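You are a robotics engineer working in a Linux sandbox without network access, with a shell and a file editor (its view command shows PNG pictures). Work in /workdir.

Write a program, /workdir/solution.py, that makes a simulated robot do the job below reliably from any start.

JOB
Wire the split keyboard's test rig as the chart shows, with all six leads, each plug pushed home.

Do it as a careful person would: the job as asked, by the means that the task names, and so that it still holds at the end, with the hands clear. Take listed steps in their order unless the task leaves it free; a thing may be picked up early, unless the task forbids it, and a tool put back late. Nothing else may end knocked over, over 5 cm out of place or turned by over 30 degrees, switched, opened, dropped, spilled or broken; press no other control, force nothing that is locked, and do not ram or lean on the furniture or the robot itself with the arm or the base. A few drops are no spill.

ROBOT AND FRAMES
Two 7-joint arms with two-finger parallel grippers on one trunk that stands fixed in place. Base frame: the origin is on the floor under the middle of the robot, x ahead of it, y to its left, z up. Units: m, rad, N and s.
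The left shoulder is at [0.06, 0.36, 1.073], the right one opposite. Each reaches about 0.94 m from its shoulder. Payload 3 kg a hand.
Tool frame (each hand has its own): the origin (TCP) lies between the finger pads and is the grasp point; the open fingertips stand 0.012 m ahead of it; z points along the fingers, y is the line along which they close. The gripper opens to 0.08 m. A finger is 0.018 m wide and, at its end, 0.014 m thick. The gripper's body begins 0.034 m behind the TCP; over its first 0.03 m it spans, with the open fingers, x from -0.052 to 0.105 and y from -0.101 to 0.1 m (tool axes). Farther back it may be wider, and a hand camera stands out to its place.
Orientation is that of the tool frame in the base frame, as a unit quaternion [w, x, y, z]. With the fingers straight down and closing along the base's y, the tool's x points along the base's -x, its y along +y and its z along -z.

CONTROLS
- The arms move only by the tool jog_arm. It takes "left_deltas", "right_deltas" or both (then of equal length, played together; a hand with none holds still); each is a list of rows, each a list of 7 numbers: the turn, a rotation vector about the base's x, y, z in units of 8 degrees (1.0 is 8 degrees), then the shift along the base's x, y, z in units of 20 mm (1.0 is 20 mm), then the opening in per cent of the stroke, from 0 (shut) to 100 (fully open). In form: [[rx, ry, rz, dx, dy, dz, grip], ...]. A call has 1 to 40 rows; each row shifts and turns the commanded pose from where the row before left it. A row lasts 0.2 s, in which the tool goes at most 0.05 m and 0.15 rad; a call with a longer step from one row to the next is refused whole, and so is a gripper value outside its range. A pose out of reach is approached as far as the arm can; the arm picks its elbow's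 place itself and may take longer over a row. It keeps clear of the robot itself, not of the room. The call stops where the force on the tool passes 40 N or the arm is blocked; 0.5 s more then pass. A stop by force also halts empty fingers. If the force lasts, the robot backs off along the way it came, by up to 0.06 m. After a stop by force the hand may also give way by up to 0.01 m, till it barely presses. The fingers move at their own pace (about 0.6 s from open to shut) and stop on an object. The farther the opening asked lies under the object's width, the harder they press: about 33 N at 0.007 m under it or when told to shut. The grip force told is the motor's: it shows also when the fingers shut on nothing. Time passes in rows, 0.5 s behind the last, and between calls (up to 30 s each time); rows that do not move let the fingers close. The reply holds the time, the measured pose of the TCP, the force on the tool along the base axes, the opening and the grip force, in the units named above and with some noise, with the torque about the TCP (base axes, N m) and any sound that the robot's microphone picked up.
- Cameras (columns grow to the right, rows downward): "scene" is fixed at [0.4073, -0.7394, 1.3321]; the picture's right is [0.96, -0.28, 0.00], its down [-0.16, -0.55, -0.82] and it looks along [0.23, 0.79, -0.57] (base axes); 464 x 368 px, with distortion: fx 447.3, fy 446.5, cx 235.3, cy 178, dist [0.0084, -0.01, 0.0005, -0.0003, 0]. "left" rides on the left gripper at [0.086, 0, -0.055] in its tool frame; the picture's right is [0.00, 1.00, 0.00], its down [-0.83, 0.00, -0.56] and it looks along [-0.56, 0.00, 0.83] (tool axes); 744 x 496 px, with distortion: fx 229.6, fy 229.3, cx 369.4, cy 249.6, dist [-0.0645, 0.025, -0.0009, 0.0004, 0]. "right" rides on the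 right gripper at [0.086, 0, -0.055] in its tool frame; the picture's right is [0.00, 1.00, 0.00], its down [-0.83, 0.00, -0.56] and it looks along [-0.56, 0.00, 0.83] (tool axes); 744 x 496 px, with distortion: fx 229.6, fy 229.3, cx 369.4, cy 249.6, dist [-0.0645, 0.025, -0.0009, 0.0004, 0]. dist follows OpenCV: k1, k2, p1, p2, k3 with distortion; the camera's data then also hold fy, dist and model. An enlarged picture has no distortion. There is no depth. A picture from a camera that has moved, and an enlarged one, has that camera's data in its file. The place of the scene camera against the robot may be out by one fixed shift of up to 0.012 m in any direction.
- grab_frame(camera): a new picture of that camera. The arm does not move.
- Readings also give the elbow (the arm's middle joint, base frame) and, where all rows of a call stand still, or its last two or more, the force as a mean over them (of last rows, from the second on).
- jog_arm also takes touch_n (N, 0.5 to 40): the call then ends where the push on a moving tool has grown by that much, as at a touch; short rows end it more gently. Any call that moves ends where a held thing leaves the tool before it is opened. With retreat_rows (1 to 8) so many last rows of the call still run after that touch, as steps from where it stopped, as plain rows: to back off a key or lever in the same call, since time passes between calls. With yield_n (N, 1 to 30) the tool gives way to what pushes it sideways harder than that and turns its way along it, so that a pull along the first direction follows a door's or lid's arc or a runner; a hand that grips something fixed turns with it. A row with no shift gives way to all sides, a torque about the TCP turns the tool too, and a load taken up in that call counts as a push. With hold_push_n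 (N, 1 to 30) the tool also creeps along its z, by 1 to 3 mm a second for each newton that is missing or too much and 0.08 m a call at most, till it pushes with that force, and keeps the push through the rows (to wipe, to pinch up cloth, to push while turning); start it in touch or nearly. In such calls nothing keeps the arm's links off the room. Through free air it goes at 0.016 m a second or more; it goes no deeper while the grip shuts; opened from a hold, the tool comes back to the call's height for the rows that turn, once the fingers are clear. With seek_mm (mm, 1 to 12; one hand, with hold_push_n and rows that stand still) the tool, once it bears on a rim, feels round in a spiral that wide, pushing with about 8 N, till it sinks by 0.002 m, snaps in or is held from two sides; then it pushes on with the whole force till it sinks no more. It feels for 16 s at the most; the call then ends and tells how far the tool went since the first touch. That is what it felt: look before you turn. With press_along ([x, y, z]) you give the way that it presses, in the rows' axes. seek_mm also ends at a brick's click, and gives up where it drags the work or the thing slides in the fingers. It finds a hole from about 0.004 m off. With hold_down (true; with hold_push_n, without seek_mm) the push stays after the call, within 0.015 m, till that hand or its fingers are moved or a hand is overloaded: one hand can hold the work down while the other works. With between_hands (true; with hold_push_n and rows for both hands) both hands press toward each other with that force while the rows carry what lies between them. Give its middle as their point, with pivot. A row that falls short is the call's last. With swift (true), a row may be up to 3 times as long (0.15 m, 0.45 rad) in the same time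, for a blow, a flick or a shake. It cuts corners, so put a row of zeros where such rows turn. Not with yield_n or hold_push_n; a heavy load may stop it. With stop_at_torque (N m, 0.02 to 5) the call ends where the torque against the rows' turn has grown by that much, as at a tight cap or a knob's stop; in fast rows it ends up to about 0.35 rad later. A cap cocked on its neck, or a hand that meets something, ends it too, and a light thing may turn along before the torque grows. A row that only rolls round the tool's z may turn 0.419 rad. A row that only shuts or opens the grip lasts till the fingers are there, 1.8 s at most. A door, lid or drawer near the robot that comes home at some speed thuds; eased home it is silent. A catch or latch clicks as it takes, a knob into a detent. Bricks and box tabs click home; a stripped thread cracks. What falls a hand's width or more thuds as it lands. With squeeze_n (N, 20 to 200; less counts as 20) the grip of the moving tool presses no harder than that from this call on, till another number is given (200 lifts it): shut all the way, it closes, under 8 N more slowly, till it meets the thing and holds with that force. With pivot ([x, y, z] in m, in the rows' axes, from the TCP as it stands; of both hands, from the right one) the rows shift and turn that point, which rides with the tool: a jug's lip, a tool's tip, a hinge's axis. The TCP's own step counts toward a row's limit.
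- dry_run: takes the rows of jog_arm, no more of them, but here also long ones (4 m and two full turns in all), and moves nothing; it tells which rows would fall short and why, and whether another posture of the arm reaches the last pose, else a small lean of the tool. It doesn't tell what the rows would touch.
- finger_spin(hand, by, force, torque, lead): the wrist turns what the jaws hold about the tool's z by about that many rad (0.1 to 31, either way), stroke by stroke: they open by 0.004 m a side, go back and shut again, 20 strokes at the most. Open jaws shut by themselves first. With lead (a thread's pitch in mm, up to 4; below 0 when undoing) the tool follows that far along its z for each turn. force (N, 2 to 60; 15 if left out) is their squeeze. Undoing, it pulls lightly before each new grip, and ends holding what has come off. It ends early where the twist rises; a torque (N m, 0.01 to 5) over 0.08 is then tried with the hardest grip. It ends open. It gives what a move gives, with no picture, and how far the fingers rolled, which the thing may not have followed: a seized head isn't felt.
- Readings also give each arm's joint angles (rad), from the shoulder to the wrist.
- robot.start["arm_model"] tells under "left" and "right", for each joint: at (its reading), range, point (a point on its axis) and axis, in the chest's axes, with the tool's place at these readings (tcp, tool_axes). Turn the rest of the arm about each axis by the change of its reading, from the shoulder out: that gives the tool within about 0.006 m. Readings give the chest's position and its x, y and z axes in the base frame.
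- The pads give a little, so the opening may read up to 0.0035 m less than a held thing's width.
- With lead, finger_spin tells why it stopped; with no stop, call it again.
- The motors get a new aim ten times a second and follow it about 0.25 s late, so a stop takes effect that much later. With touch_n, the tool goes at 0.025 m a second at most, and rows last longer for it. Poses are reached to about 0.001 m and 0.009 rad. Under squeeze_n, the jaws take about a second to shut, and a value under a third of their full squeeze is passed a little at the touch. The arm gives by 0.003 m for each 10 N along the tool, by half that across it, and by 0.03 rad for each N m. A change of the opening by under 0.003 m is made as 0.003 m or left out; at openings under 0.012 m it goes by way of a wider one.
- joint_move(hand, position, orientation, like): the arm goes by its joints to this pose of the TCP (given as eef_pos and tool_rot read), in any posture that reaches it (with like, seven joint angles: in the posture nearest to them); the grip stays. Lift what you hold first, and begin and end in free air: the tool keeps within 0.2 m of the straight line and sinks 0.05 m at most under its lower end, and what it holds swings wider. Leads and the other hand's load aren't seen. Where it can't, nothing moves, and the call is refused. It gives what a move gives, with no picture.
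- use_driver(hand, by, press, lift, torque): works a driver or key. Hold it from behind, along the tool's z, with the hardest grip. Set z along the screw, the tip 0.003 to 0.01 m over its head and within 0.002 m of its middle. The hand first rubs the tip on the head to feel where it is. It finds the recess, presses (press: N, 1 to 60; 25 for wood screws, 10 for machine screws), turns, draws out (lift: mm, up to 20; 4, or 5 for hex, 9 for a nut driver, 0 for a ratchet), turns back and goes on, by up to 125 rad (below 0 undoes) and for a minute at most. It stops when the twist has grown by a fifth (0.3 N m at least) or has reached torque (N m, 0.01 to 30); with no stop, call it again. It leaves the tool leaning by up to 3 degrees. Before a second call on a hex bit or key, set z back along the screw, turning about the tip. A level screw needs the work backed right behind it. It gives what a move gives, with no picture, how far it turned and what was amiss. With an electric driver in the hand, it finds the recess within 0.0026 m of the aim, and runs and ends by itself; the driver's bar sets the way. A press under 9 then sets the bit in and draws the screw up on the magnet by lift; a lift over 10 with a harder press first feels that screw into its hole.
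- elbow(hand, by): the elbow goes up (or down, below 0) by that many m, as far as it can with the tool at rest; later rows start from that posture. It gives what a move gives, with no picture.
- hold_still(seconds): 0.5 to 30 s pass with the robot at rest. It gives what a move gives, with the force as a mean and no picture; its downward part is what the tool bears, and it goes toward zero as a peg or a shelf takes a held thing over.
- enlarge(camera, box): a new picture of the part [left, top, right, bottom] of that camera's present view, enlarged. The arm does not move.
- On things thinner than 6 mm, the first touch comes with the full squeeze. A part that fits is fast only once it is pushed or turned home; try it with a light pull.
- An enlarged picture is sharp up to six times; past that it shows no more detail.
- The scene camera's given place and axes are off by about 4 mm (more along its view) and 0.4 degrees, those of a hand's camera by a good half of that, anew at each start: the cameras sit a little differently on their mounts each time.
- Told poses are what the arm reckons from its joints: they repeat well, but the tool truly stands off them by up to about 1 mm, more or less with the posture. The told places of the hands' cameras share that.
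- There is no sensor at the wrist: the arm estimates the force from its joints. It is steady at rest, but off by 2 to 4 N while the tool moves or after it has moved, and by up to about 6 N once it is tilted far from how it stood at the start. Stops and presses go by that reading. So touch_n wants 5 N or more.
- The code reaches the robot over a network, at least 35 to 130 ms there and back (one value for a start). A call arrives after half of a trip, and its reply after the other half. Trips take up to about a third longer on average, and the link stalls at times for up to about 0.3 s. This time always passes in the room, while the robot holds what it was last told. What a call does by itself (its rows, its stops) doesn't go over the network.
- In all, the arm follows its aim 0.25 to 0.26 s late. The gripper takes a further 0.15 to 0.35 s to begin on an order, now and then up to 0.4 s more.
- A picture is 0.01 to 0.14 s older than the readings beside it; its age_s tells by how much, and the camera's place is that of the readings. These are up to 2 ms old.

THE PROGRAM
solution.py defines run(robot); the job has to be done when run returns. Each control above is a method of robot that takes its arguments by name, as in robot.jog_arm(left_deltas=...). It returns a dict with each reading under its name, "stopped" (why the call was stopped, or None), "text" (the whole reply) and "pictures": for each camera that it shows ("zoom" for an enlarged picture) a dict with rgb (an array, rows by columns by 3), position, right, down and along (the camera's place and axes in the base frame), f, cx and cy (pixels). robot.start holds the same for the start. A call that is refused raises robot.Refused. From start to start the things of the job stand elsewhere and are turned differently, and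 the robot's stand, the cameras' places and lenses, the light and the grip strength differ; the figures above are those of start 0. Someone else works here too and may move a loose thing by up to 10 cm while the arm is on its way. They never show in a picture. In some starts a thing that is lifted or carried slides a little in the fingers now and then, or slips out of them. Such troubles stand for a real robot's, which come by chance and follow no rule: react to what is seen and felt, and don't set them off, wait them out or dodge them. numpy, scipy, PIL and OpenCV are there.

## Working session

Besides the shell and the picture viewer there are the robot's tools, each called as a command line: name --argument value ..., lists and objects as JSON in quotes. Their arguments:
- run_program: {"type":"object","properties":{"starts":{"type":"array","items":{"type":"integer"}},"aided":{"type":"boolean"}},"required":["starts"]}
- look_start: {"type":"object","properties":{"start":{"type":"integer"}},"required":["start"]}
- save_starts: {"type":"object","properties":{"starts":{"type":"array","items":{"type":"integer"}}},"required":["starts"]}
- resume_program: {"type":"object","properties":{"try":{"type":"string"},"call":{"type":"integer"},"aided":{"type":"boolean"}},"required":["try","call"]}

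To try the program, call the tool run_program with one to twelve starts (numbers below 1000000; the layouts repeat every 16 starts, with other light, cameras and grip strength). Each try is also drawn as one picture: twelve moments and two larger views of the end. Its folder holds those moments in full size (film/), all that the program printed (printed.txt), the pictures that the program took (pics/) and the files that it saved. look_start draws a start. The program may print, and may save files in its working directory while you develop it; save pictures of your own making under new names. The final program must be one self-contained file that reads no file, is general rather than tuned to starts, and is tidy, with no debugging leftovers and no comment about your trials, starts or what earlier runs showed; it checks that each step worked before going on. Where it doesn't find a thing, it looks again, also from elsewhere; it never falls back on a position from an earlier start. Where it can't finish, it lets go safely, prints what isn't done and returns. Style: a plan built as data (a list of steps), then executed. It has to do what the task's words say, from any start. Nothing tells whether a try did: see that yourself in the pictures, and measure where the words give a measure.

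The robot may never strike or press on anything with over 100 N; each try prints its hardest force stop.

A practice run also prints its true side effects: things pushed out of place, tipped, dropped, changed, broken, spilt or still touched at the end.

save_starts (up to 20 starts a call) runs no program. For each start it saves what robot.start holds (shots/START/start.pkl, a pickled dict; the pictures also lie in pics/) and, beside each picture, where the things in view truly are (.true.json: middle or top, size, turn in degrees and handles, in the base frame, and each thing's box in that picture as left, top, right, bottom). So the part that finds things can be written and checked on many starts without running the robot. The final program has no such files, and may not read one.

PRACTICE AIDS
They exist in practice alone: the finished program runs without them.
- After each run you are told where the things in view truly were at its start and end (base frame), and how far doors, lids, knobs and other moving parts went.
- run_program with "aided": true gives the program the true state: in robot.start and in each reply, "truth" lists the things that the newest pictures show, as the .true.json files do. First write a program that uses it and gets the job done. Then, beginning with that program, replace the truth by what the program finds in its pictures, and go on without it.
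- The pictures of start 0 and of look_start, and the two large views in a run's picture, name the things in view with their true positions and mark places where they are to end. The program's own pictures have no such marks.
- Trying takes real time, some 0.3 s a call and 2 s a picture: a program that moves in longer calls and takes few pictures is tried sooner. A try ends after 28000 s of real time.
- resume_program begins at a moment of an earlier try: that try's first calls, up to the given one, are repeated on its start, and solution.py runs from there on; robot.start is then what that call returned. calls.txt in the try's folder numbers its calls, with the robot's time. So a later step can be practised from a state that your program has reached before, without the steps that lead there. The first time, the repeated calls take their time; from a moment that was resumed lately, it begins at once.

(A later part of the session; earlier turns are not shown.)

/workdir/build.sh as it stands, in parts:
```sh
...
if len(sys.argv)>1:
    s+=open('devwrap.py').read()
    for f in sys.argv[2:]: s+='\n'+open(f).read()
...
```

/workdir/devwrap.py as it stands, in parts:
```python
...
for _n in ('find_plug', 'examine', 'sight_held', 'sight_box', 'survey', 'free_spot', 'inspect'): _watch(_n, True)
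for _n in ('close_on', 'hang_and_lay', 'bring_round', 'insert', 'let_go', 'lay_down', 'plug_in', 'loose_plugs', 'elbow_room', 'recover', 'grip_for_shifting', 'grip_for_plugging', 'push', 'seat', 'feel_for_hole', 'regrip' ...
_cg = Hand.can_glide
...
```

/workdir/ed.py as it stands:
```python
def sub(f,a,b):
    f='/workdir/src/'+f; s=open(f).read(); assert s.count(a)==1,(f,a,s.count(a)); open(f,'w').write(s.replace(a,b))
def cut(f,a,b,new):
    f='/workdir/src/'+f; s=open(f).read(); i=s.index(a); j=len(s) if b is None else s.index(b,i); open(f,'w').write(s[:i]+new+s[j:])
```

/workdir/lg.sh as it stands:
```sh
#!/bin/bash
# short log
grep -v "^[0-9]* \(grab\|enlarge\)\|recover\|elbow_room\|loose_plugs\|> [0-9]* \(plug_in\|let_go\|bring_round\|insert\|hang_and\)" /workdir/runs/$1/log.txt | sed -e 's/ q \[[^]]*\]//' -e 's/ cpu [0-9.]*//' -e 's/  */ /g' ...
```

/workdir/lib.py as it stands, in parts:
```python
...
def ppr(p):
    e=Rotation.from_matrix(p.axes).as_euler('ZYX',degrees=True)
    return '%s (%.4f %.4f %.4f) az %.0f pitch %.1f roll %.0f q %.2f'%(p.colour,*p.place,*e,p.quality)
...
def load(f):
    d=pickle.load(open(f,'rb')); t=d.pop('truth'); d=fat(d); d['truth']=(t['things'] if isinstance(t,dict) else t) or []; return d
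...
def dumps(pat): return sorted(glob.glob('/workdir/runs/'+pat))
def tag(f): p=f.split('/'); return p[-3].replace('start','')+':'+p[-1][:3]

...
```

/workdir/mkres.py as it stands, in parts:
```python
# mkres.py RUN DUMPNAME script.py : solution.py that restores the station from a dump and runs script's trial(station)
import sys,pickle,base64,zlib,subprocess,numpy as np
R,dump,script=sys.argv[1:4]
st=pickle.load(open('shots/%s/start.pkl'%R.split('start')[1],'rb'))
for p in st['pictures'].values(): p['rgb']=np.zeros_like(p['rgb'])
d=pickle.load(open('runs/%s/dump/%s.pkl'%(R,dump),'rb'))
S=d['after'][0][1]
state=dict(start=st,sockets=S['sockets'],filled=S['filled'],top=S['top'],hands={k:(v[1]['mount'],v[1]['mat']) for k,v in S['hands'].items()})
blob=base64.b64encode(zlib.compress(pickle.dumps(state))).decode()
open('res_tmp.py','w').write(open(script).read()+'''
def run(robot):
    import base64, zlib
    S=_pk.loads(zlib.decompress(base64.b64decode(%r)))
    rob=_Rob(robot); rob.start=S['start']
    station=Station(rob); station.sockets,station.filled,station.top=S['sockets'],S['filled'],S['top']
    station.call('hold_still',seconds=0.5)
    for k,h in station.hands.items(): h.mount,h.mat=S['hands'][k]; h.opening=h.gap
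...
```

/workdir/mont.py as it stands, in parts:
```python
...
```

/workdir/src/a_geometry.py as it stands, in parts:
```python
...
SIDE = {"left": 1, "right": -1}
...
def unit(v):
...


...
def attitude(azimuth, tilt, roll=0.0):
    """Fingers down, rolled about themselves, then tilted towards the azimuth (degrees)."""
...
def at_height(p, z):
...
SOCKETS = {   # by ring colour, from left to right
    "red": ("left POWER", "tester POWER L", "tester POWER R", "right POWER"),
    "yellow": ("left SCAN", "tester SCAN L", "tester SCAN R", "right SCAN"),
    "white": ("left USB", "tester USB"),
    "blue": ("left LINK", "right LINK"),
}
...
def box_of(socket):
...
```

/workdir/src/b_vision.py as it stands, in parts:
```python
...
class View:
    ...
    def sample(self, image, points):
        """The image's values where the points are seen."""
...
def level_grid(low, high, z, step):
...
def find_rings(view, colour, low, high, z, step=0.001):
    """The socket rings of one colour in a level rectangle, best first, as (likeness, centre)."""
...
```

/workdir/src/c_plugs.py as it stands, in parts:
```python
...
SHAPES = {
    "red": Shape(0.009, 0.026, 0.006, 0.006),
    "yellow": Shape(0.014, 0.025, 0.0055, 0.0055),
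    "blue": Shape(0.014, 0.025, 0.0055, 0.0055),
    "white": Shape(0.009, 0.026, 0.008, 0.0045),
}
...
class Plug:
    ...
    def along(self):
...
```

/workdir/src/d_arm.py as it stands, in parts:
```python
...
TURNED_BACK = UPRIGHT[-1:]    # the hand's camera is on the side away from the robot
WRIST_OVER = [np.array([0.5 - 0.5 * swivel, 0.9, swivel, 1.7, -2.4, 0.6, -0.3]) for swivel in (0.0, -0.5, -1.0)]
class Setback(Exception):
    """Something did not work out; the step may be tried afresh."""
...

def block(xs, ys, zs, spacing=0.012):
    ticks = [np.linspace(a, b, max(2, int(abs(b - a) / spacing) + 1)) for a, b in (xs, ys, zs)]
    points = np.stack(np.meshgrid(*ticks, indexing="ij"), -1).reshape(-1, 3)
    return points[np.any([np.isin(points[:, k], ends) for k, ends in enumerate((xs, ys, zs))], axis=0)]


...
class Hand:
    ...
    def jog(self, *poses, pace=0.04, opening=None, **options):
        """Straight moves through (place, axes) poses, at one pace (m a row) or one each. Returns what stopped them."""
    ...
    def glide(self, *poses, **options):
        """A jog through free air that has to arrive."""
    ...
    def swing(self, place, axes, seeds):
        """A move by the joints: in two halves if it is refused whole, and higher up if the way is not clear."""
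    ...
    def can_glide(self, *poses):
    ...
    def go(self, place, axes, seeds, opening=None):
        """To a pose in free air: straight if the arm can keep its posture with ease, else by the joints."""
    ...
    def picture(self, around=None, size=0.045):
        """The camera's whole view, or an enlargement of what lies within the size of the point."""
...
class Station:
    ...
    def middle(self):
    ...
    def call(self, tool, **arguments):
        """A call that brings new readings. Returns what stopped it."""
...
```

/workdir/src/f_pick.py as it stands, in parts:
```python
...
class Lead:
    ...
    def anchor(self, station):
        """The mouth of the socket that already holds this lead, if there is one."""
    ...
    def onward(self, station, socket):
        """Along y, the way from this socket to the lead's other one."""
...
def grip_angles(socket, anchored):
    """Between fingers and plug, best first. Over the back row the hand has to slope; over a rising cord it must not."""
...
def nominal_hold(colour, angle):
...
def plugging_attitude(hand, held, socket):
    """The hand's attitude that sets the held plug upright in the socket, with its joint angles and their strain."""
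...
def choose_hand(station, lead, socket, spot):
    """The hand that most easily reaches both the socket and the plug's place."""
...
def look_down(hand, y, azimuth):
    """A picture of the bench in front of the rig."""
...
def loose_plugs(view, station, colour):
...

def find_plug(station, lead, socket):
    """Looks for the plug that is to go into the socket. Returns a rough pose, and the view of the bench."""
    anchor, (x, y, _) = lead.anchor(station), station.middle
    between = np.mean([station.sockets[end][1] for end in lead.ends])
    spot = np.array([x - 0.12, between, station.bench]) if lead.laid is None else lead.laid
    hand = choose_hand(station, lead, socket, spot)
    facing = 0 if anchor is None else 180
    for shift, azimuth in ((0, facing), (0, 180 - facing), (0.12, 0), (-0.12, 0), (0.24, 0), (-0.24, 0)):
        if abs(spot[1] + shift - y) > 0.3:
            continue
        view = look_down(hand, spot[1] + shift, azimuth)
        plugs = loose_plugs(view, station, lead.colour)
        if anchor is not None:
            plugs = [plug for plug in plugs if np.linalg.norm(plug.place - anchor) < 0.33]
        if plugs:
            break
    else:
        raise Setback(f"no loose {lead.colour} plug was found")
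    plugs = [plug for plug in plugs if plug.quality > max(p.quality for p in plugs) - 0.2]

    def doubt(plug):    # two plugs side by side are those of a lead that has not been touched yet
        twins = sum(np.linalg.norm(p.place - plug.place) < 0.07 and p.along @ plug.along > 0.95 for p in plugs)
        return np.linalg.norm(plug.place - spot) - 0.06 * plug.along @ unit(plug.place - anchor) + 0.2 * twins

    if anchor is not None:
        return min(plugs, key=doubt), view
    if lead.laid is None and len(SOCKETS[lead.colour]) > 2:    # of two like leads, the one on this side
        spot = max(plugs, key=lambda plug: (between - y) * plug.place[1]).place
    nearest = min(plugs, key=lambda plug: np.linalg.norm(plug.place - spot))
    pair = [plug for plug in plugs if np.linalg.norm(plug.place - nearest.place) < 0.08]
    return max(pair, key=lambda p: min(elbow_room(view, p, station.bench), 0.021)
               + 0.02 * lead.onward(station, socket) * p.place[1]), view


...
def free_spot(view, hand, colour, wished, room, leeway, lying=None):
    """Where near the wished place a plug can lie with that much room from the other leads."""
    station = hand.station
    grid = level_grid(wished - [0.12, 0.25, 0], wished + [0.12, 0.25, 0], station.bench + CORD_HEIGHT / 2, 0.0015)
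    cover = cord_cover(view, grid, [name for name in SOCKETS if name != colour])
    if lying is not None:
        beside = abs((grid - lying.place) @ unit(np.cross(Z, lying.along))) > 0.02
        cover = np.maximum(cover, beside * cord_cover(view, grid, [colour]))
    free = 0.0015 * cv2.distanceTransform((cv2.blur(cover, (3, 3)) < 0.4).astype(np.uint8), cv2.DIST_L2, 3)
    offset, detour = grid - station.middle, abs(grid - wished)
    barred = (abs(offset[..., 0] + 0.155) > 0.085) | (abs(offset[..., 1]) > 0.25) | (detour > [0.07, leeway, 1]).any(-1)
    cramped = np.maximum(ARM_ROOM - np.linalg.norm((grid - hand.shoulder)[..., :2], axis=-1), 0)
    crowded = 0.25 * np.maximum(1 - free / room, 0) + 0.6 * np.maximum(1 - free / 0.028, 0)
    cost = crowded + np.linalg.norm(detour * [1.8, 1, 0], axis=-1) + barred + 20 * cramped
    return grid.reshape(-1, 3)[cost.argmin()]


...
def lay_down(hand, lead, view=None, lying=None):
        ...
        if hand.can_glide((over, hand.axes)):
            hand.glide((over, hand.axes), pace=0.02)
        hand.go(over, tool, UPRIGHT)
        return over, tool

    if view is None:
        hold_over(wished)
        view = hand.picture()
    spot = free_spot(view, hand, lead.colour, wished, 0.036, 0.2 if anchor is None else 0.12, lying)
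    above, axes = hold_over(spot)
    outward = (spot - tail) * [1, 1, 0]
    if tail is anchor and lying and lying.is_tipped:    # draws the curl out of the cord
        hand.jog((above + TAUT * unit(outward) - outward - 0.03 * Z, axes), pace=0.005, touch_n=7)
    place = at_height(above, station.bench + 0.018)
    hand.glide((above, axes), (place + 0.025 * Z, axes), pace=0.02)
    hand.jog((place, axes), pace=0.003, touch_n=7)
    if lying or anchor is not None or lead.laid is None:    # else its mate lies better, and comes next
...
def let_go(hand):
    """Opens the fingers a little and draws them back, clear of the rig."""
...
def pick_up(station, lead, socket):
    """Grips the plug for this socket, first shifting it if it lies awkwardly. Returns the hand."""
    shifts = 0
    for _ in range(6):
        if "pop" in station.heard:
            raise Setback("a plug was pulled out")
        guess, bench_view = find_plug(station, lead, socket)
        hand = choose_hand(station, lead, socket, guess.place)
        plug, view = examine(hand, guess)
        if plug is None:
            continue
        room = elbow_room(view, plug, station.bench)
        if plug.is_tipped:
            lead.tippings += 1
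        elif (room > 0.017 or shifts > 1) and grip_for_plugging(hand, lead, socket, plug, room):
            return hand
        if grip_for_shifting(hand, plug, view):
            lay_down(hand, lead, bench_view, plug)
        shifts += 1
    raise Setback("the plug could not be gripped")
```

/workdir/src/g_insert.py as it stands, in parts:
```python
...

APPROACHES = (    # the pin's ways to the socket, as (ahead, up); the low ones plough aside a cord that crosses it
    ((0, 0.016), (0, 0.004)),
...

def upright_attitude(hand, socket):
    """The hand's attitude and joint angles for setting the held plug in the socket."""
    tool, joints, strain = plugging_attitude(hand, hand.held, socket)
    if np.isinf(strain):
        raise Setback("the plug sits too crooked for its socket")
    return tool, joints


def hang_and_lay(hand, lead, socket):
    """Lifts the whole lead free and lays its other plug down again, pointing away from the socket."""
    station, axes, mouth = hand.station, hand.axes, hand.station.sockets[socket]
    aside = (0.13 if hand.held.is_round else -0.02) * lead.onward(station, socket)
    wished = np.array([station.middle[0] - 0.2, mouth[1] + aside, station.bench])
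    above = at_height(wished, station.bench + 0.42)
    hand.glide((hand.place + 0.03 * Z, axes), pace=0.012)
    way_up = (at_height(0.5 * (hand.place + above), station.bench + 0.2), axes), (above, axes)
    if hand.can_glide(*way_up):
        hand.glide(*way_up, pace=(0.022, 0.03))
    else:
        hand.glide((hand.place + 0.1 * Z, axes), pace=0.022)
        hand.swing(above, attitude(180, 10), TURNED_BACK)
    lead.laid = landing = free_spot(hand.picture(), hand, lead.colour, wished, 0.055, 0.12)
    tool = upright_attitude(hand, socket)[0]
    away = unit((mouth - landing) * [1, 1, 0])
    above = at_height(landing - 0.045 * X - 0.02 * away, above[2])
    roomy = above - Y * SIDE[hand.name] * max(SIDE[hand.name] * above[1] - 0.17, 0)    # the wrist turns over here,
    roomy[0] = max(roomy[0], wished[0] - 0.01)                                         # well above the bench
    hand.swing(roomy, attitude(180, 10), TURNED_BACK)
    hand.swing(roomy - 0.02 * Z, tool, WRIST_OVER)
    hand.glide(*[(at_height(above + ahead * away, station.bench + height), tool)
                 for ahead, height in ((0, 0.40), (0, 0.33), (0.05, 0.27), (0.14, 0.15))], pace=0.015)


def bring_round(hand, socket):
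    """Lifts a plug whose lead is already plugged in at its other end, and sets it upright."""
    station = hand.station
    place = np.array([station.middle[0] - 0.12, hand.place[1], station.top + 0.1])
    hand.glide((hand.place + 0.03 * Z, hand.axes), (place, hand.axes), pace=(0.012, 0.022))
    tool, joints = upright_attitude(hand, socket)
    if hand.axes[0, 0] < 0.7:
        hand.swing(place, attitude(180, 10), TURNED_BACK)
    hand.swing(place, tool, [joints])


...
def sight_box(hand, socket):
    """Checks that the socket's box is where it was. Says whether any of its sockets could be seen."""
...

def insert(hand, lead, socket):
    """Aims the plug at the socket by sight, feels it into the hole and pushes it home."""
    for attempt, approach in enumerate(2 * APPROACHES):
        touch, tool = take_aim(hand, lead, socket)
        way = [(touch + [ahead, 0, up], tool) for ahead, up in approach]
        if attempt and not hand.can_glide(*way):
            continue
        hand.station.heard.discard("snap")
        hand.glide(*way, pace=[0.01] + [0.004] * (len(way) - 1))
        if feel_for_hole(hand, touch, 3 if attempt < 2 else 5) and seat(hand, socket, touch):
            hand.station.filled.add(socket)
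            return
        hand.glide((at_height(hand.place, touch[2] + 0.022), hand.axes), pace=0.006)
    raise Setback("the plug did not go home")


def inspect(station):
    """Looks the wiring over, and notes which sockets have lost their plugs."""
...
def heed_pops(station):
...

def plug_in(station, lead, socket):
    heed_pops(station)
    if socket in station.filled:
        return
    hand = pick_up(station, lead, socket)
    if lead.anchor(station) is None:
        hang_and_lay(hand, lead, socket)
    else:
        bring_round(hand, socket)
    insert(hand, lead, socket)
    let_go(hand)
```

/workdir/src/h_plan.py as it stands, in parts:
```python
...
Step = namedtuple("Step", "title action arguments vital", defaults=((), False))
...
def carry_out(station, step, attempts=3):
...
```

View /workdir/view/a.png

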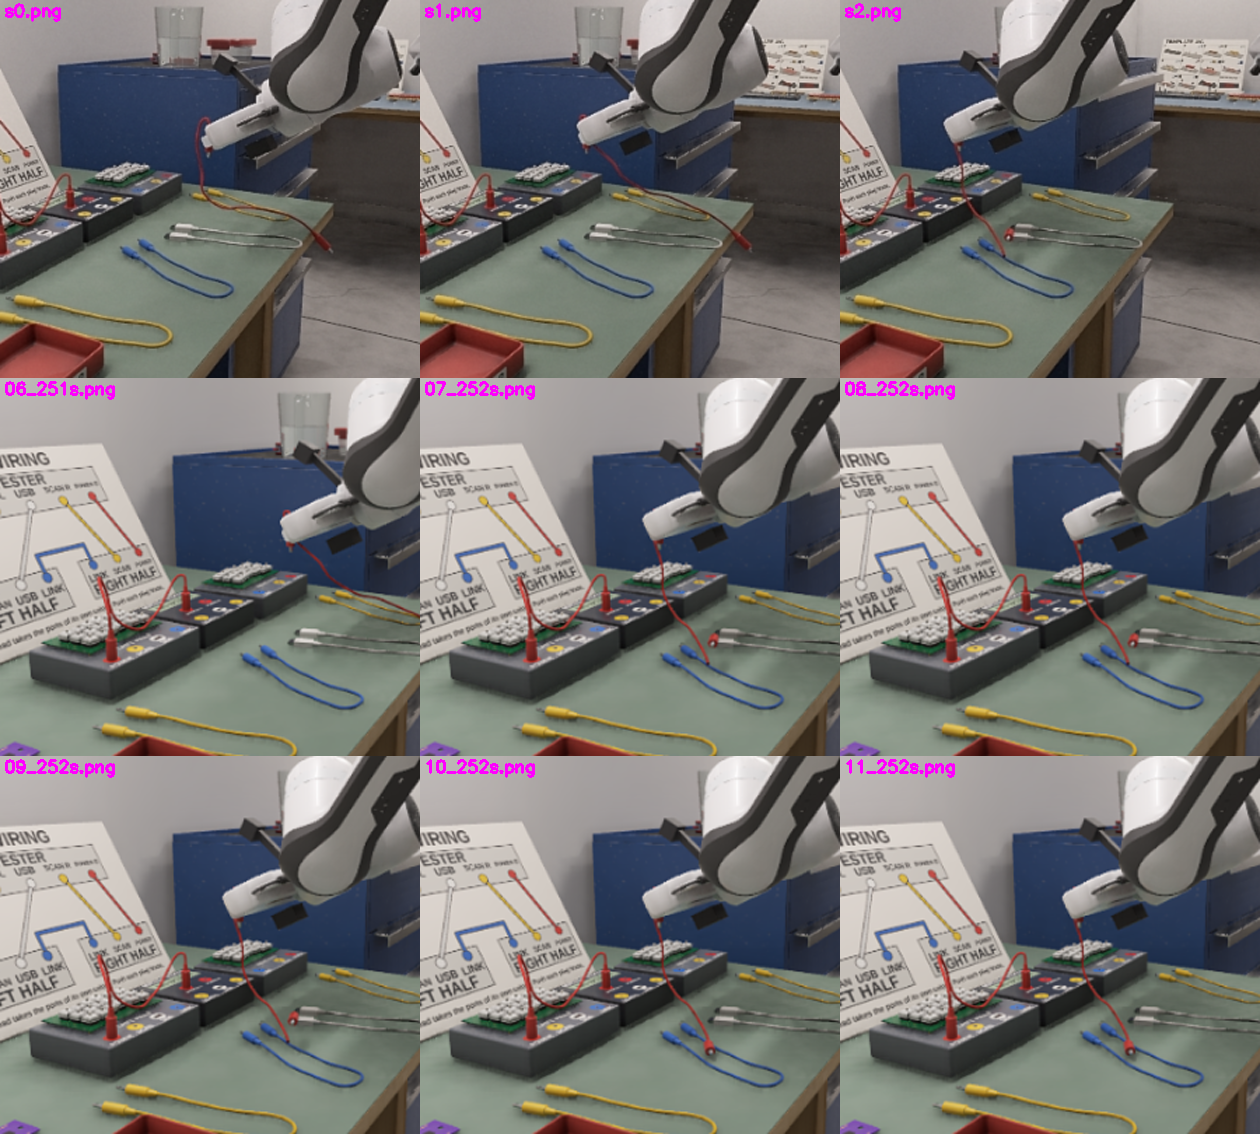

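```bash
cd /workdir && mkdir -p old/src_040 && cp src/* old/src_040/ && python - <<'E'
from ed import *
sub('d_arm.py','''def block(xs''','''class Astray(Setback):
    """A loose plug lies nowhere that it could be taken from."""


def block(xs''')
# ---- finding
sub('f_pick.py','''def find_plug(station, lead, socket):''','''def could_be_mate(plug, plugs, anchor):
    """Whether the plug can hang on the cord from that socket. Two side by side belong to another lead."""
    twins = sum(np.linalg.norm(p.place - plug.place) < 0.07 and p.along @ plug.along > 0.9 for p in plugs)
    return np.linalg.norm(plug.place - anchor) < 0.33 and (twins < 2 or len(SOCKETS[plug.colour]) == 2)


def find_plug(station, lead, socket):''')
cut('f_pick.py','''    for shift, azimuth in ((0, facing)''','''    if lead.laid is None and len(SOCKETS''','''    for shift, azimuth in ((0, facing), (0, 180 - facing), (0.12, 0), (-0.12, 0), (0.24, 0), (-0.24, 0)):
        if abs(spot[1] + shift - y) > 0.3:
            continue
        with suppress(Refusal):
            view = look_down(hand, spot[1] + shift, azimuth)
            seen = loose_plugs(view, station, lead.colour)
            plugs = [plug for plug in seen if anchor is None or could_be_mate(plug, seen, anchor)]
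            if plugs:
                break
    else:
        raise Astray(f"no loose {lead.colour} plug was found")
    plugs = [plug for plug in plugs if plug.quality > max(p.quality for p in plugs) - 0.2]
    if anchor is not None:
        return min(plugs, key=lambda p: np.linalg.norm(p.place - spot) - 0.06 * p.along @ unit(p.place - anchor)), view
''')
sub('f_pick.py','''    raise Setback("the plug could not be gripped")''','''    raise Astray("the plug could not be gripped")''')
sub('f_pick.py','''    """Where near the wished place a plug can lie with that much room from the other leads."""''','''    """Where a plug can lie with that much room from the other leads, within the leeway (towards the bench's edge,
    aside) of the wished place."""''')
sub('f_pick.py','''    offset, detour = grid - station.middle, abs(grid - wished)
    barred = (abs(offset[..., 0] + 0.155) > 0.085) | (abs(offset[..., 1]) > 0.25) | (detour > [0.07, leeway, 1]).any(-1)
''','''    offset, detour = grid - station.middle, grid - wished
    barred = (abs(offset[..., 0] + 0.155) > 0.085) | (abs(offset[..., 1]) > 0.25) \\
        | (detour[..., 0] < -leeway[0]) | (detour[..., 0] > 0.07) | (abs(detour[..., 1]) > leeway[1])
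''')
sub('f_pick.py','0.036, 0.2 if anchor is None else 0.12, lying)','0.036, (0.07, 0.2 if anchor is None else 0.12), lying)')
# ---- laying
sub('g_insert.py','''def upright_attitude(hand, socket):
    """The hand's attitude and joint angles for setting the held plug in the socket."""
    tool, joints, strain = plugging_attitude(hand, hand.held, socket)
''','''def upright_attitude(hand, socket, held=None):
    """The hand's attitude and joint angles for setting the held plug in the socket."""
    tool, joints, strain = plugging_attitude(hand, held or hand.held, socket)
''')
cut('g_insert.py','def hang_and_lay(','def bring_round(','''def landing_place(station, lead, socket):
    """Where the other plug had best come down when the lead is brought to this socket."""
    aside = (-0.02 if lead.colour == "white" else 0.13) * lead.onward(station, socket)
    return np.array([station.middle[0] - 0.2, station.sockets[socket][1] + aside, station.bench])


def hang(hand, lead, socket):
    """Lifts the whole lead free of the bench, and turns the held plug upright."""
    station, axes = hand.station, hand.axes
    wished = landing_place(station, lead, socket)
    above = at_height(wished, station.bench + 0.42)
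    hand.glide((hand.place + 0.03 * Z, axes), pace=0.012)
    way_up = (at_height(0.5 * (hand.place + above), station.bench + 0.2), axes), (above, axes)
    if hand.can_glide(*way_up):
        hand.glide(*way_up, pace=(0.022, 0.03))
    else:
        hand.glide((hand.place + 0.1 * Z, axes), pace=0.022)
        hand.swing(above, attitude(180, 10), TURNED_BACK)
    lead.laid = free_spot(hand.picture(), hand, lead.colour, wished, *LANDING_ROOM)
    tool, side = upright_attitude(hand, socket)[0], SIDE[hand.name]
    roomy = np.array([above[0] - 0.01, side * min(side * lead.laid[1], 0.17), above[2]])    # to turn the wrist over
    hand.swing(roomy, attitude(180, 10), TURNED_BACK)
    hand.swing(roomy - 0.02 * Z, tool, WRIST_OVER)


def trail(hand, lead, socket):
    """Lowers the hanging lead on its way to the socket, so that its other plug comes to lie pointing away."""
    station = hand.station
    away = unit((station.sockets[socket] - lead.laid) * [1, 1, 0])
    way = [(at_height(lead.laid - 0.045 * X + ahead * away, station.bench + height), hand.axes)
           for ahead, height in ((-0.02, 0.40), (-0.02, 0.33), (0.03, 0.27), (0.12, 0.15))]
    hand.glide(way[0], pace=0.015)
    station.call("hold_still", seconds=2)    # a swinging plug could come down beyond the bench's edge
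    hand.glide(*way[1:], pace=0.015)


''')
sub('g_insert.py','''APPROACHES = (''','''LANDING_ROOM = 0.055, (0.002, 0.12)    # the room that a plug needs to come down in, and the leeway in finding it
APPROACHES = (''')
cut('g_insert.py','def plug_in(','    insert(hand, lead, socket)\n    let_go(hand)','''def draw_out(hand, colour, socket):
    """Grips the plug that stands in the socket, and pulls it out."""
    station, shape = hand.station, SHAPES[colour]
    hold = nominal_hold(colour, grip_angles(socket, False)[0])
    tool, joints = upright_attitude(hand, socket, hold)
    offset = -shape.pin * Z - tool @ hold.tip
    hand.go(station.sockets[socket] + offset + [-0.14, 0, 0.1], tool, [joints], 2 * shape.wide + 0.012)
    hand.glide((station.sockets[socket] + offset + [-0.05, 0, 0.035], tool), pace=0.02)
    sight_box(hand, socket)
    place = station.sockets[socket] + offset
    hand.glide((place - 0.03 * tool[:, 2], tool), (place, tool), pace=0.005)
    hand.jog(opening=0)
    if not -0.003 < hand.gap - 2 * shape.wide < 0.001:
        raise Setback("the plug could not be gripped in its socket")
    hand.hold(hold)
    station.filled.discard(socket)
    hand.glide((place + 0.03 * Z, tool), pace=0.004)
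    station.heard.discard("pop")


def lay_afresh(station, lead, socket):
    """Brings a stray plug back on to the bench: pulls the lead out of this socket, lifts it and plugs it in anew."""
    wished = landing_place(station, lead, socket)
    hand = choose_hand(station, lead, socket, wished)
    lead.laid = free_spot(look_down(hand, wished[1], 0), hand, lead.colour, wished, *LANDING_ROOM)
    draw_out(hand, lead.colour, socket)
    hand.glide((hand.place + [-0.02, 0, 0.08], hand.axes),
               (at_height(hand.place - 0.1 * X, station.bench + 0.42), hand.axes), pace=0.015)
    trail(hand, lead, socket)
    insert(hand, lead, socket)
    let_go(hand)


def plug_in(station, lead, socket):
    heed_pops(station)
    if socket in station.filled:
        return
    try:
        hand = pick_up(station, lead, socket)
    except Astray:
        for end in station.filled & set(lead.ends):
            lay_afresh(station, lead, end)
        raise
    if lead.anchor(station) is None:
        hang(hand, lead, socket)
        trail(hand, lead, socket)
    else:
        bring_round(hand, socket)
''')
s=open('devwrap.py').read()
s=s.replace("'close_on', 'hang_and_lay',","'close_on', 'hang', 'trail', 'draw_out', 'lay_afresh',")
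open('devwrap.py','w').write(s)
E
cat ed.py; tail -25 src/g_insert.py; awk 'length>120' src/*.py; sed -n '/^def could_be_mate/,/^def examine/p' src/f_pick.py
cat > x8.py <<'E'
def trial(station):
    lead = Lead('red', ('tester POWER R', 'right POWER')); lead.laid = np.array([0.5697,-0.0393,0.741])
    carry_out(station, Step('x', plug_in, (lead, 'right POWER')))
E
python mkres.py 040_start113 150_find_plug x8.py
```

```text
def sub(f,a,b):
    f='/workdir/src/'+f; s=open(f).read(); assert s.count(a)==1,(f,a,s.count(a)); open(f,'w').write(s.replace(a,b))
def cut(f,a,b,new):
    f='/workdir/src/'+f; s=open(f).read(); i=s.index(a); j=len(s) if b is None else s.index(b,i); open(f,'w').write(s[:i]+new+s[j:])
    draw_out(hand, lead.colour, socket)
    hand.glide((hand.place + [-0.02, 0, 0.08], hand.axes),
               (at_height(hand.place - 0.1 * X, station.bench + 0.42), hand.axes), pace=0.015)
    trail(hand, lead, socket)
    insert(hand, lead, socket)
    let_go(hand)


def plug_in(station, lead, socket):
    heed_pops(station)
    if socket in station.filled:
        return
    try:
        hand = pick_up(station, lead, socket)
    except Astray:
        for end in station.filled & set(lead.ends):
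            lay_afresh(station, lead, end)
        raise
    if lead.anchor(station) is None:
        hang(hand, lead, socket)
        trail(hand, lead, socket)
    else:
        bring_round(hand, socket)
    insert(hand, lead, socket)
    let_go(hand)
def could_be_mate(plug, plugs, anchor):
    """Whether the plug can hang on the cord from that socket. Two side by side belong to another lead."""
    twins = sum(np.linalg.norm(p.place - plug.place) < 0.07 and p.along @ plug.along > 0.9 for p in plugs)
    return np.linalg.norm(plug.place - anchor) < 0.33 and (twins < 2 or len(SOCKETS[plug.colour]) == 2)


def find_plug(station, lead, socket):
    """Looks for the plug that is to go into the socket. Returns a rough pose, and the view of the bench."""
    anchor, (x, y, _) = lead.anchor(station), station.middle
    between = np.mean([station.sockets[end][1] for end in lead.ends])
    spot = np.array([x - 0.12, between, station.bench]) if lead.laid is None else lead.laid
    hand = choose_hand(station, lead, socket, spot)
    facing = 0 if anchor is None else 180
    for shift, azimuth in ((0, facing), (0, 180 - facing), (0.12, 0), (-0.12, 0), (0.24, 0), (-0.24, 0)):
        if abs(spot[1] + shift - y) > 0.3:
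            continue
        with suppress(Refusal):
            view = look_down(hand, spot[1] + shift, azimuth)
            seen = loose_plugs(view, station, lead.colour)
            plugs = [plug for plug in seen if anchor is None or could_be_mate(plug, seen, anchor)]
            if plugs:
                break
    else:
        raise Astray(f"no loose {lead.colour} plug was found")
    plugs = [plug for plug in plugs if plug.quality > max(p.quality for p in plugs) - 0.2]
    if anchor is not None:
        return min(plugs, key=lambda p: np.linalg.norm(p.place - spot) - 0.06 * p.along @ unit(p.place - anchor)), view
    if lead.laid is None and len(SOCKETS[lead.colour]) > 2:    # of two like leads, the one on this side
        spot = max(plugs, key=lambda plug: (between - y) * plug.place[1]).place
    nearest = min(plugs, key=lambda plug: np.linalg.norm(plug.place - spot))
    pair = [plug for plug in plugs if np.linalg.norm(plug.place - nearest.place) < 0.08]
    return max(pair, key=lambda p: min(elbow_room(view, p, station.bench), 0.021)
               + 0.02 * lead.onward(station, socket) * p.place[1]), view


def examine(hand, guess):
1663 lines
```

resume_program --try "040_start113" --call 136

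```text
start 113: the program ran to its end; ended at 414 s after 72 calls; force stops 0; side effects: none; picture: runs/044_start113/film.png
truly, at the start (base frame, m): yellow scan lead middle [0.616, 0.353, 0.743]; yellow plug middle [0.718, 0.391, 0.745], turned -81.0 degrees; yellow plug middle [0.724, 0.349, 0.745], turned -81.0 degrees; red power lead middle [0.62, 0.246, 0.744]; red plug middle [0.725, 0.272, 0.746], turned -83.0 degrees; red plug middle [0.725, 0.233, 0.746], turned -93.0 degrees; blue link lead middle [0.614, 0.191, 0.744]; blue plug middle [0.717, 0.157, 0.745], turned -116.0 degrees; blue plug middle [0.697, 0.122, 0.745], turned -124.0 degrees; white usb lead middle [0.567, 0.025, 0.742]; white plug middle [0.663, 0.071, 0.744], turned -75.0 degrees; white plug middle [0.674, 0.031, 0.744], turned -75.0 degrees; red power lead middle [0.571, -0.04, 0.743]; red plug middle [0.677, -0.025, 0.746], turned -94.0 degrees; red plug middle [0.674, -0.067, 0.746], turned -94.0 degrees; yellow scan lead middle [0.618, -0.124, 0.743]
truly, at the end (base frame, m): yellow scan lead middle [0.616, 0.353, 0.743]; yellow plug middle [0.718, 0.391, 0.745], turned -81.0 degrees; yellow plug middle [0.724, 0.349, 0.745], turned -81.0 degrees; red power lead middle [0.827, 0.225, 0.821]; red plug middle [0.833, 0.114, 0.793], turned 116.0 degrees; red plug middle [0.79, 0.312, 0.793], turned -12.0 degrees; blue link lead middle [0.597, 0.19, 0.743]; blue plug middle [0.696, 0.163, 0.746], turned -118.0 degrees; blue plug middle [0.691, 0.126, 0.746], turned -123.0 degrees; white usb lead middle [0.567, 0.025, 0.742]; white plug middle [0.663, 0.071, 0.744], turned -75.0 degrees; white plug middle [0.674, 0.031, 0.744], turned -75.0 degrees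; red power lead middle [0.809, -0.022, 0.807]; red plug middle [0.791, -0.135, 0.793], turned -102.0 degrees; red plug middle [0.834, 0.066, 0.794], turned 104.0 degrees; yellow scan lead middle [0.618, -0.124, 0.743]
x: no loose red plug was found
```

```bash
cd /workdir && cat > t53.py <<'E'
from lib import *
import sys
# margins of is_plugged, and effect of could_be_mate on old anchored looks
for f in dumps('040*/dump/*inspect.pkl'):
    d=load(f); V=d['views']; S=d['after'][0]; cov=[]; wl=[]
    for colour,names in SOCKETS.items():
        for n in names:
            k=('right','tester','left').index(box_of(n)); mouth=S.sockets[n]
            if colour=='white': wl+=[len(find_rings(v,colour,mouth-0.022,mouth+0.022,mouth[2],0.0005)) for v in V[2*k:2*k+2]]; continue
            feet = level_grid(mouth - 0.012, mouth + 0.013, mouth[2], 0.002).reshape(-1, 1, 3)
            body = np.array([[0, aside, up] for aside in (-0.0035, 0, 0.0035) for up in np.linspace(0.006, 0.024, 6)])
            cov.append(max(v.sample(v.colour(colour), feet + body).mean(1).max() for v in V[2*k:2*k+2]))
    print(tag(f),np.sort(cov)[:3].round(2),wl)
n=0
for f in dumps('039*/dump/*find_plug.pkl')+dumps('040*/dump/*find_plug.pkl'):
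    d=load(f); S,lead,sock=d['args']
    an=[e for e in lead['ends'] if e in S.filled]
    if not an or not d['result'] or len(SOCKETS[lead['colour']])==2: continue
    p,v=d['result']; seen=loose_plugs(v,S,lead['colour']); n+=1
    ok=[q for q in seen if could_be_mate(q,seen,S.sockets[an[0]])]
    if len(ok)!=1 or np.linalg.norm(ok[0].place-p.place)>0.002: print(tag(f),sock,'chosen',ppr(p),'| now',[ppr(q) for q in ok],len(seen))
print(n)
E
python t53.py
```

```text
040_101:470 [0.92 1.   1.  ] [0, 0, 0, 0]
040_102:747 [1. 1. 1.] [0, 0, 0, 0]
040_105:501 [1. 1. 1.] [0, 0, 0, 0]
040_106:472 [1. 1. 1.] [0, 0, 0, 0]
040_108:517 [1. 1. 1.] [0, 0, 0, 0]
040_109:502 [1. 1. 1.] [0, 0, 0, 0]
040_110:473 [1. 1. 1.] [0, 0, 0, 0]
040_111:523 [1. 1. 1.] [0, 0, 0, 0]
040_112:454 [1. 1. 1.] [0, 0, 0, 0]
040_113:518 [0.3  0.78 1.  ] [0, 0, 0, 0]
040_114:491 [0.92 1.   1.  ] [0, 0, 0, 0]
040_115:480 [0.83 1.   1.  ] [0, 0, 0, 0]
039_100:279 left SCAN chosen yellow (0.5652 0.2391 0.7451) az 150 pitch 0.0 roll 0 q 0.98 | now ['yellow (0.5652 0.2391 0.7451) az 150 pitch 0.0 roll 0 q 0.98', 'yellow (0.7192 0.0951 0.7451) az -30 pitch 0.0 roll 0 q 0.72'] 2
039_100:348 right SCAN chosen yellow (0.5772 -0.1286 0.7451) az -160 pitch 0.0 roll 0 q 0.99 | now ['yellow (0.5772 -0.1286 0.7451) az -160 pitch 0.0 roll 0 q 0.99', 'yellow (0.7192 -0.0386 0.7451) az 40 pitch 0.0 roll 0 q 0.75'] 2
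039_103:070 left POWER chosen red (0.5369 0.0461 0.7461) az 160 pitch 0.0 roll 0 q 1.00 | now ['red (0.5369 0.0461 0.7461) az 160 pitch 0.0 roll 0 q 1.00', 'red (0.6249 -0.1939 0.7461) az 0 pitch 0.0 roll 0 q 1.00'] 2
039_103:303 left SCAN chosen yellow (0.5089 0.0428 0.7456) az 150 pitch 0.0 roll 0 q 0.95 | now ['yellow (0.5089 0.0428 0.7456) az 150 pitch 0.0 roll 0 q 0.95', 'yellow (0.7189 -0.1072 0.7456) az -20 pitch 0.0 roll 0 q 0.75'] 2
039_107:369 right SCAN chosen yellow (0.5112 -0.2086 0.7456) az -150 pitch 0.0 roll 0 q 0.99 | now ['yellow (0.5112 -0.2086 0.7456) az -150 pitch 0.0 roll 0 q 0.99', 'yellow (0.6732 -0.1806 0.7456) az -10 pitch 0.0 roll 0 q 0.80'] 2
039_93:072 left POWER chosen red (0.5788 0.0479 0.7454) az 180 pitch 0.0 roll 0 q 1.00 | now ['red (0.6828 -0.1741 0.7454) az -10 pitch 0.0 roll 0 q 1.00', 'red (0.5788 0.0479 0.7454) az 180 pitch 0.0 roll 0 q 1.00'] 2
039_95:310 left SCAN chosen yellow (0.5707 0.1255 0.7449) az 130 pitch 0.0 roll 0 q 1.00 | now ['yellow (0.5707 0.1255 0.7449) az 130 pitch 0.0 roll 0 q 1.00', 'yellow (0.6707 -0.0285 0.7449) az -60 pitch 0.0 roll 0 q 0.73'] 2
039_97:412 right SCAN chosen yellow (0.6289 -0.0812 0.7450) az -160 pitch 0.0 roll 0 q 1.00 | now ['yellow (0.6289 -0.0812 0.7450) az -160 pitch 0.0 roll 0 q 1.00', 'yellow (0.7709 -0.0032 0.7450) az 30 pitch 0.0 roll 0 q 0.75'] 2
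039_99:071 left POWER chosen red (0.6059 0.0390 0.7461) az 150 pitch 0.0 roll 0 q 1.00 | now ['red (0.6059 0.0390 0.7461) az 150 pitch 0.0 roll 0 q 1.00', 'red (0.6919 -0.2090 0.7461) az 30 pitch 0.0 roll 0 q 0.93'] 2
040_101:073 left POWER chosen red (0.5783 0.0766 0.7451) az 170 pitch 0.0 roll 0 q 1.00 | now ['red (0.6543 -0.1774 0.7451) az 10 pitch 0.0 roll 0 q 1.00', 'red (0.5783 0.0766 0.7451) az 170 pitch 0.0 roll 0 q 1.00'] 2
040_102:370 left SCAN chosen yellow (0.5229 0.1181 0.7447) az 150 pitch 0.0 roll 0 q 0.87 | now ['yellow (0.5229 0.1181 0.7447) az 150 pitch 0.0 roll 0 q 0.87', 'yellow (0.7209 0.0721 0.7447) az -30 pitch 0.0 roll 0 q 0.77'] 2
040_102:390 left SCAN chosen yellow (0.5349 0.0841 0.7447) az 160 pitch 0.0 roll 0 q 0.92 | now ['yellow (0.5349 0.0841 0.7447) az 160 pitch 0.0 roll 0 q 0.92', 'yellow (0.7189 0.0941 0.7447) az -10 pitch 0.0 roll 0 q 0.73'] 2
040_102:479 right SCAN chosen yellow (0.5789 -0.2062 0.7447) az -160 pitch 0.0 roll 0 q 1.00 | now ['yellow (0.5789 -0.2062 0.7447) az -160 pitch 0.0 roll 0 q 1.00', 'yellow (0.7169 -0.1362 0.7447) az 30 pitch 0.0 roll 0 q 0.75'] 2
040_105:076 left POWER chosen red (0.6328 0.1830 0.7460) az 170 pitch 0.0 roll 0 q 1.00 | now ['red (0.6668 -0.0230 0.7460) az -20 pitch 0.0 roll 0 q 1.00', 'red (0.6328 0.1830 0.7460) az 170 pitch 0.0 roll 0 q 1.00'] 2
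040_105:288 left SCAN chosen yellow (0.6088 0.2467 0.7455) az 160 pitch 0.0 roll 0 q 0.96 | now ['yellow (0.6088 0.2467 0.7455) az 160 pitch 0.0 roll 0 q 0.96', 'yellow (0.7728 0.2107 0.7455) az 10 pitch 0.0 roll 0 q 0.77'] 2
040_105:355 right SCAN chosen yellow (0.5568 -0.0824 0.7455) az -160 pitch 0.0 roll 0 q 0.98 | now ['yellow (0.5568 -0.0824 0.7455) az -160 pitch 0.0 roll 0 q 0.98', 'yellow (0.7708 0.0256 0.7455) az 40 pitch 0.0 roll 0 q 0.77'] 2
040_108:400 right SCAN chosen yellow (0.5139 -0.2956 0.7461) az -160 pitch 0.0 roll 0 q 0.97 | now ['yellow (0.5139 -0.2956 0.7461) az -160 pitch 0.0 roll 0 q 0.97', 'yellow (0.7219 -0.1836 0.7461) az 40 pitch 0.0 roll 0 q 0.78'] 2
040_115:070 left POWER chosen red (0.5912 0.0520 0.7458) az 160 pitch 0.0 roll 0 q 0.99 | now ['red (0.5912 0.0520 0.7458) az 160 pitch 0.0 roll 0 q 0.99', 'red (0.6952 -0.2060 0.7458) az 30 pitch 0.0 roll 0 q 0.76'] 2
040_115:299 left SCAN chosen yellow (0.5852 0.0422 0.7453) az 170 pitch 0.0 roll 0 q 0.83 | now ['yellow (0.5852 0.0422 0.7453) az 170 pitch 0.0 roll 0 q 0.83', 'yellow (0.6952 -0.0558 0.7453) az 170 pitch 0.0 roll 0 q 0.72'] 2
114
```

```bash
cd /workdir && python - <<'E'
from ed import *
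cut('f_pick.py','def could_be_mate(','def find_plug(','''def could_be_mate(station, lead, plug):
    """Whether the plug can be the plugged lead's other end. While a like lead is loose, one facing the rig is not."""
    rival = set(SOCKETS[lead.colour]) - set(lead.ends) - station.filled
    return np.linalg.norm(plug.place - lead.anchor(station)) < 0.33 and (plug.along[0] < 0.4 or not rival)


''')
sub('f_pick.py','''            seen = loose_plugs(view, station, lead.colour)
            plugs = [plug for plug in seen if anchor is None or could_be_mate(plug, seen, anchor)]
''','''            plugs = [plug for plug in loose_plugs(view, station, lead.colour)
                     if anchor is None or could_be_mate(station, lead, plug)]
''')
E
awk 'length>120' src/*.py; cat > t54.py <<'E'
import glob,re
n=0
for f in sorted(glob.glob('runs/03[59]*/log.txt')+glob.glob('runs/040*/log.txt')+glob.glob('runs/027*/log.txt')):
    for l in open(f):
        m=re.search(r'> (\d+) find_plug \[\. (red|yellow) (left \w+)\] -> \[<\w+ (\[.*?\]) az(-?\d+)',l)
        if m:
            n+=1
            if abs(int(m[5]))<100: print(f.split('/')[1],m.groups())
print(n)
E
python t54.py; ./lg.sh 044_start113 12 50 150 | grep -v find_plug
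```

```text
035_start89 ('76', 'red', 'left POWER', '[0.6671 0.1509 0.7462]', '-90')
97
13 t302 jog_a r 7 [0.6305, -0.1592, 0.9095] z [-0.17 -0. -0.98] gap 0.0802 F [0.8, 2.8, -2.7] 
16 t305 jog_a r 3 [0.6306, -0.0659, 0.909] z [-0.17 -0. -0.98] gap 0.0802 F [0.9, 1.4, -2.5] 
 > 18 free_spot [. right red [ 0.5907 -0.0653 0.739 ] 0.0550 [0.0020 0.1200]] -> [ 0.6012 -0.0423 0.741 ]
19 t312 jog_a r 23 [0.6861, 0.0656, 0.9005] z [ 0.88 -0. -0.47] gap 0.0236 F [-2.8, 2.3, 2.3] 
20 t314 jog_a r 6 [0.7753, 0.0648, 0.8357] z [ 0.88 -0. -0.47] gap 0.0236 F [-4.7, 2.2, 2.9] 
 > 23 sight_box [right tester POWER R] -> False
24 t319 jog_a r 14 [0.8253, 0.0661, 0.7998] z [ 0.88 -0. -0.47] gap 0.0236 F [-3.6, 2.6, 2.7] 
25 t320 jog_a r 1 [0.8261, 0.0648, 0.8] z [ 0.88 -0. -0.47] gap 0.011 F [-2.8, 0.9, 2.6] 
26 t323 jog_a r 8 [0.8244, 0.0662, 0.83] z [ 0.88 0.01 -0.47] gap 0.011 F [-4.0, 1.5, 2.8] heard: pop
 > 26 draw_out [right held([-3.9733 0. 10.6126] ang 62.0 q0.00) red tester POWER R] -> None
27 t328 jog_a r 24 [0.7257, 0.0659, 1.1583] z [ 0.88 0. -0.47] gap 0.011 F [-2.5, 3.1, 1.4] 
28 t332 jog_a r 15 [0.538, -0.0511, 1.1391] z [ 0.88 0. -0.47] gap 0.011 F [-1.2, 1.8, 2.4] 
30 t339 jog_a r 22 [0.6642, 0.0079, 0.8891] z [ 0.88 0. -0.47] gap 0.011 F [-3.4, 2.3, 3.0] 
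 > 30 trail [right held([-3.9733 0. 10.6126] ang 62.0 q0.00) red tester POWER R] -> None
31 t342 jog_a r 9 [0.776, 0.0469, 0.8352] z [ 0.88 0. -0.47] gap 0.011 F [-3.4, 1.8, 1.2] 
 > 33 sight_held [right held([-4.6834 0.0515 9.069 ] ang 67.3 q0.73)] -> None
 > 34 sight_box [right held([-4.6834 0.0515 9.069 ] ang 67.3 q0.73) tester POWER R] -> True
 > 34 take_aim [right held([-4.6834 0.0515 9.069 ] ang 67.3 q0.73) red tester POWER R] -> [[0.8293 0.0649 0.8094] M]
35 t346 jog_a r 10 [0.8292, 0.0653, 0.8129] z [ 0.88 -0. -0.48] gap 0.011 F [-3.9, 2.9, 3.9] 
36 t353 jog_a r 3 [0.8272, 0.0641, 0.8078] z [ 0.88 0. -0.47] gap 0.011 F [-6.0, 0.3, 1.4] STOP: sank went: [-0.0018, -0.0009, -0.0022]
 > 36 feel_for_hole [right held([-4.6834 0.0515 9.069 ] ang 67.3 q0.73) [0.8293 0.0649 0.8094] 3] -> True
37 t355 jog_a r 16 [0.8271, 0.0641, 0.8078] z [ 0.88 0. -0.47] gap 0.011 F [-3.5, 0.9, 1.8] STOP: touch T7
38 t356 jog_a r 3 [0.827, 0.064, 0.8075] z [ 0.89 0.01 -0.47] gap 0.011 F [-4.8, 1.4, 9.5] 
39 t357 jog_a r 1 [0.827, 0.0638, 0.8072] z [ 0.89 0.01 -0.46] gap 0.011 F [-5.9, 0.9, 12.4] 
40 t358 jog_a r 1 [0.8269, 0.0637, 0.8067] z [ 0.89 0.01 -0.46] gap 0.011 F [-3.5, 3.8, 14.1] 
41 t358 jog_a r 1 [0.8267, 0.0642, 0.8025] z [ 0.89 0.01 -0.46] gap 0.011 F [-4.1, 5.0, 13.9] heard: snap
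42 t359 jog_a r 2 [0.8269, 0.0643, 0.8026] z [ 0.88 0.01 -0.47] gap 0.011 F [-3.1, 5.5, 3.4] 
 > 42 push [right held([-4.6834 0.0515 9.069 ] ang 67.3 q0.73) [0.8293 0.0649 0.8094] 19 0.7984] -> True
 > 42 seat [right held([-4.6834 0.0515 9.069 ] ang 67.3 q0.73) tester POWER R [0.8293 0.0649 0.8094]] -> True
43 t360 jog_a r 1 [0.8273, 0.0633, 0.8026] z [ 0.88 0. -0.47] gap 0.0209 F [-3.1, 3.9, 3.4] 
44 t363 jog_a r 11 [0.6808, 0.0629, 0.9177] z [ 0.88 0.01 -0.47] gap 0.0209 F [-3.9, 1.4, 2.7] 
 > 44 lay_afresh [. red tester POWER R] -> None
 !! plug_in no loose red plug was found
== 44 plug_in [. red right POWER]
45 t366 jog_a r 8 [0.6406, -0.0401, 0.9105] z [ 0. -0. -1.] gap 0.0802 F [0.4, 0.4, 0.7] 
48 t369 jog_a r 4 [0.5139, 0.011, 0.8351] z [-0.14 -0.02 -0.99] gap 0.0802 F [0.4, 0.8, 0.8] 
```

```bash
cd /workdir && ./build.sh && python undef.py && wc -l solution.py && cat build.sh && ls src old | head -50
```

```text
1561 lines
unused: ['run']
1560 solution.py
#!/bin/bash
# build.sh [dev] [extra file]
cd /workdir
python - "$@" <<'P'
import sys,glob
s='\n\n\n'.join(open(f).read().strip('\n') for f in sorted(glob.glob('src/[a-h]_*.py')))+'\n'
if len(sys.argv)>1:
    s+=open('devwrap.py').read()
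    for f in sys.argv[2:]: s+='\n'+open(f).read()
compile(s,'solution.py','exec'); open('solution.py','w').write(s); print(len(s.split('\n')),'lines')
P
old:
src_009
src_010
src_011
src_012
src_013
src_016
src_016b
src_024
src_028
src_039
src_040

src:
a_geometry.py
b_vision.py
c_plugs.py
d_arm.py
e_survey.py
f_pick.py
g_insert.py
h_plan.py
```

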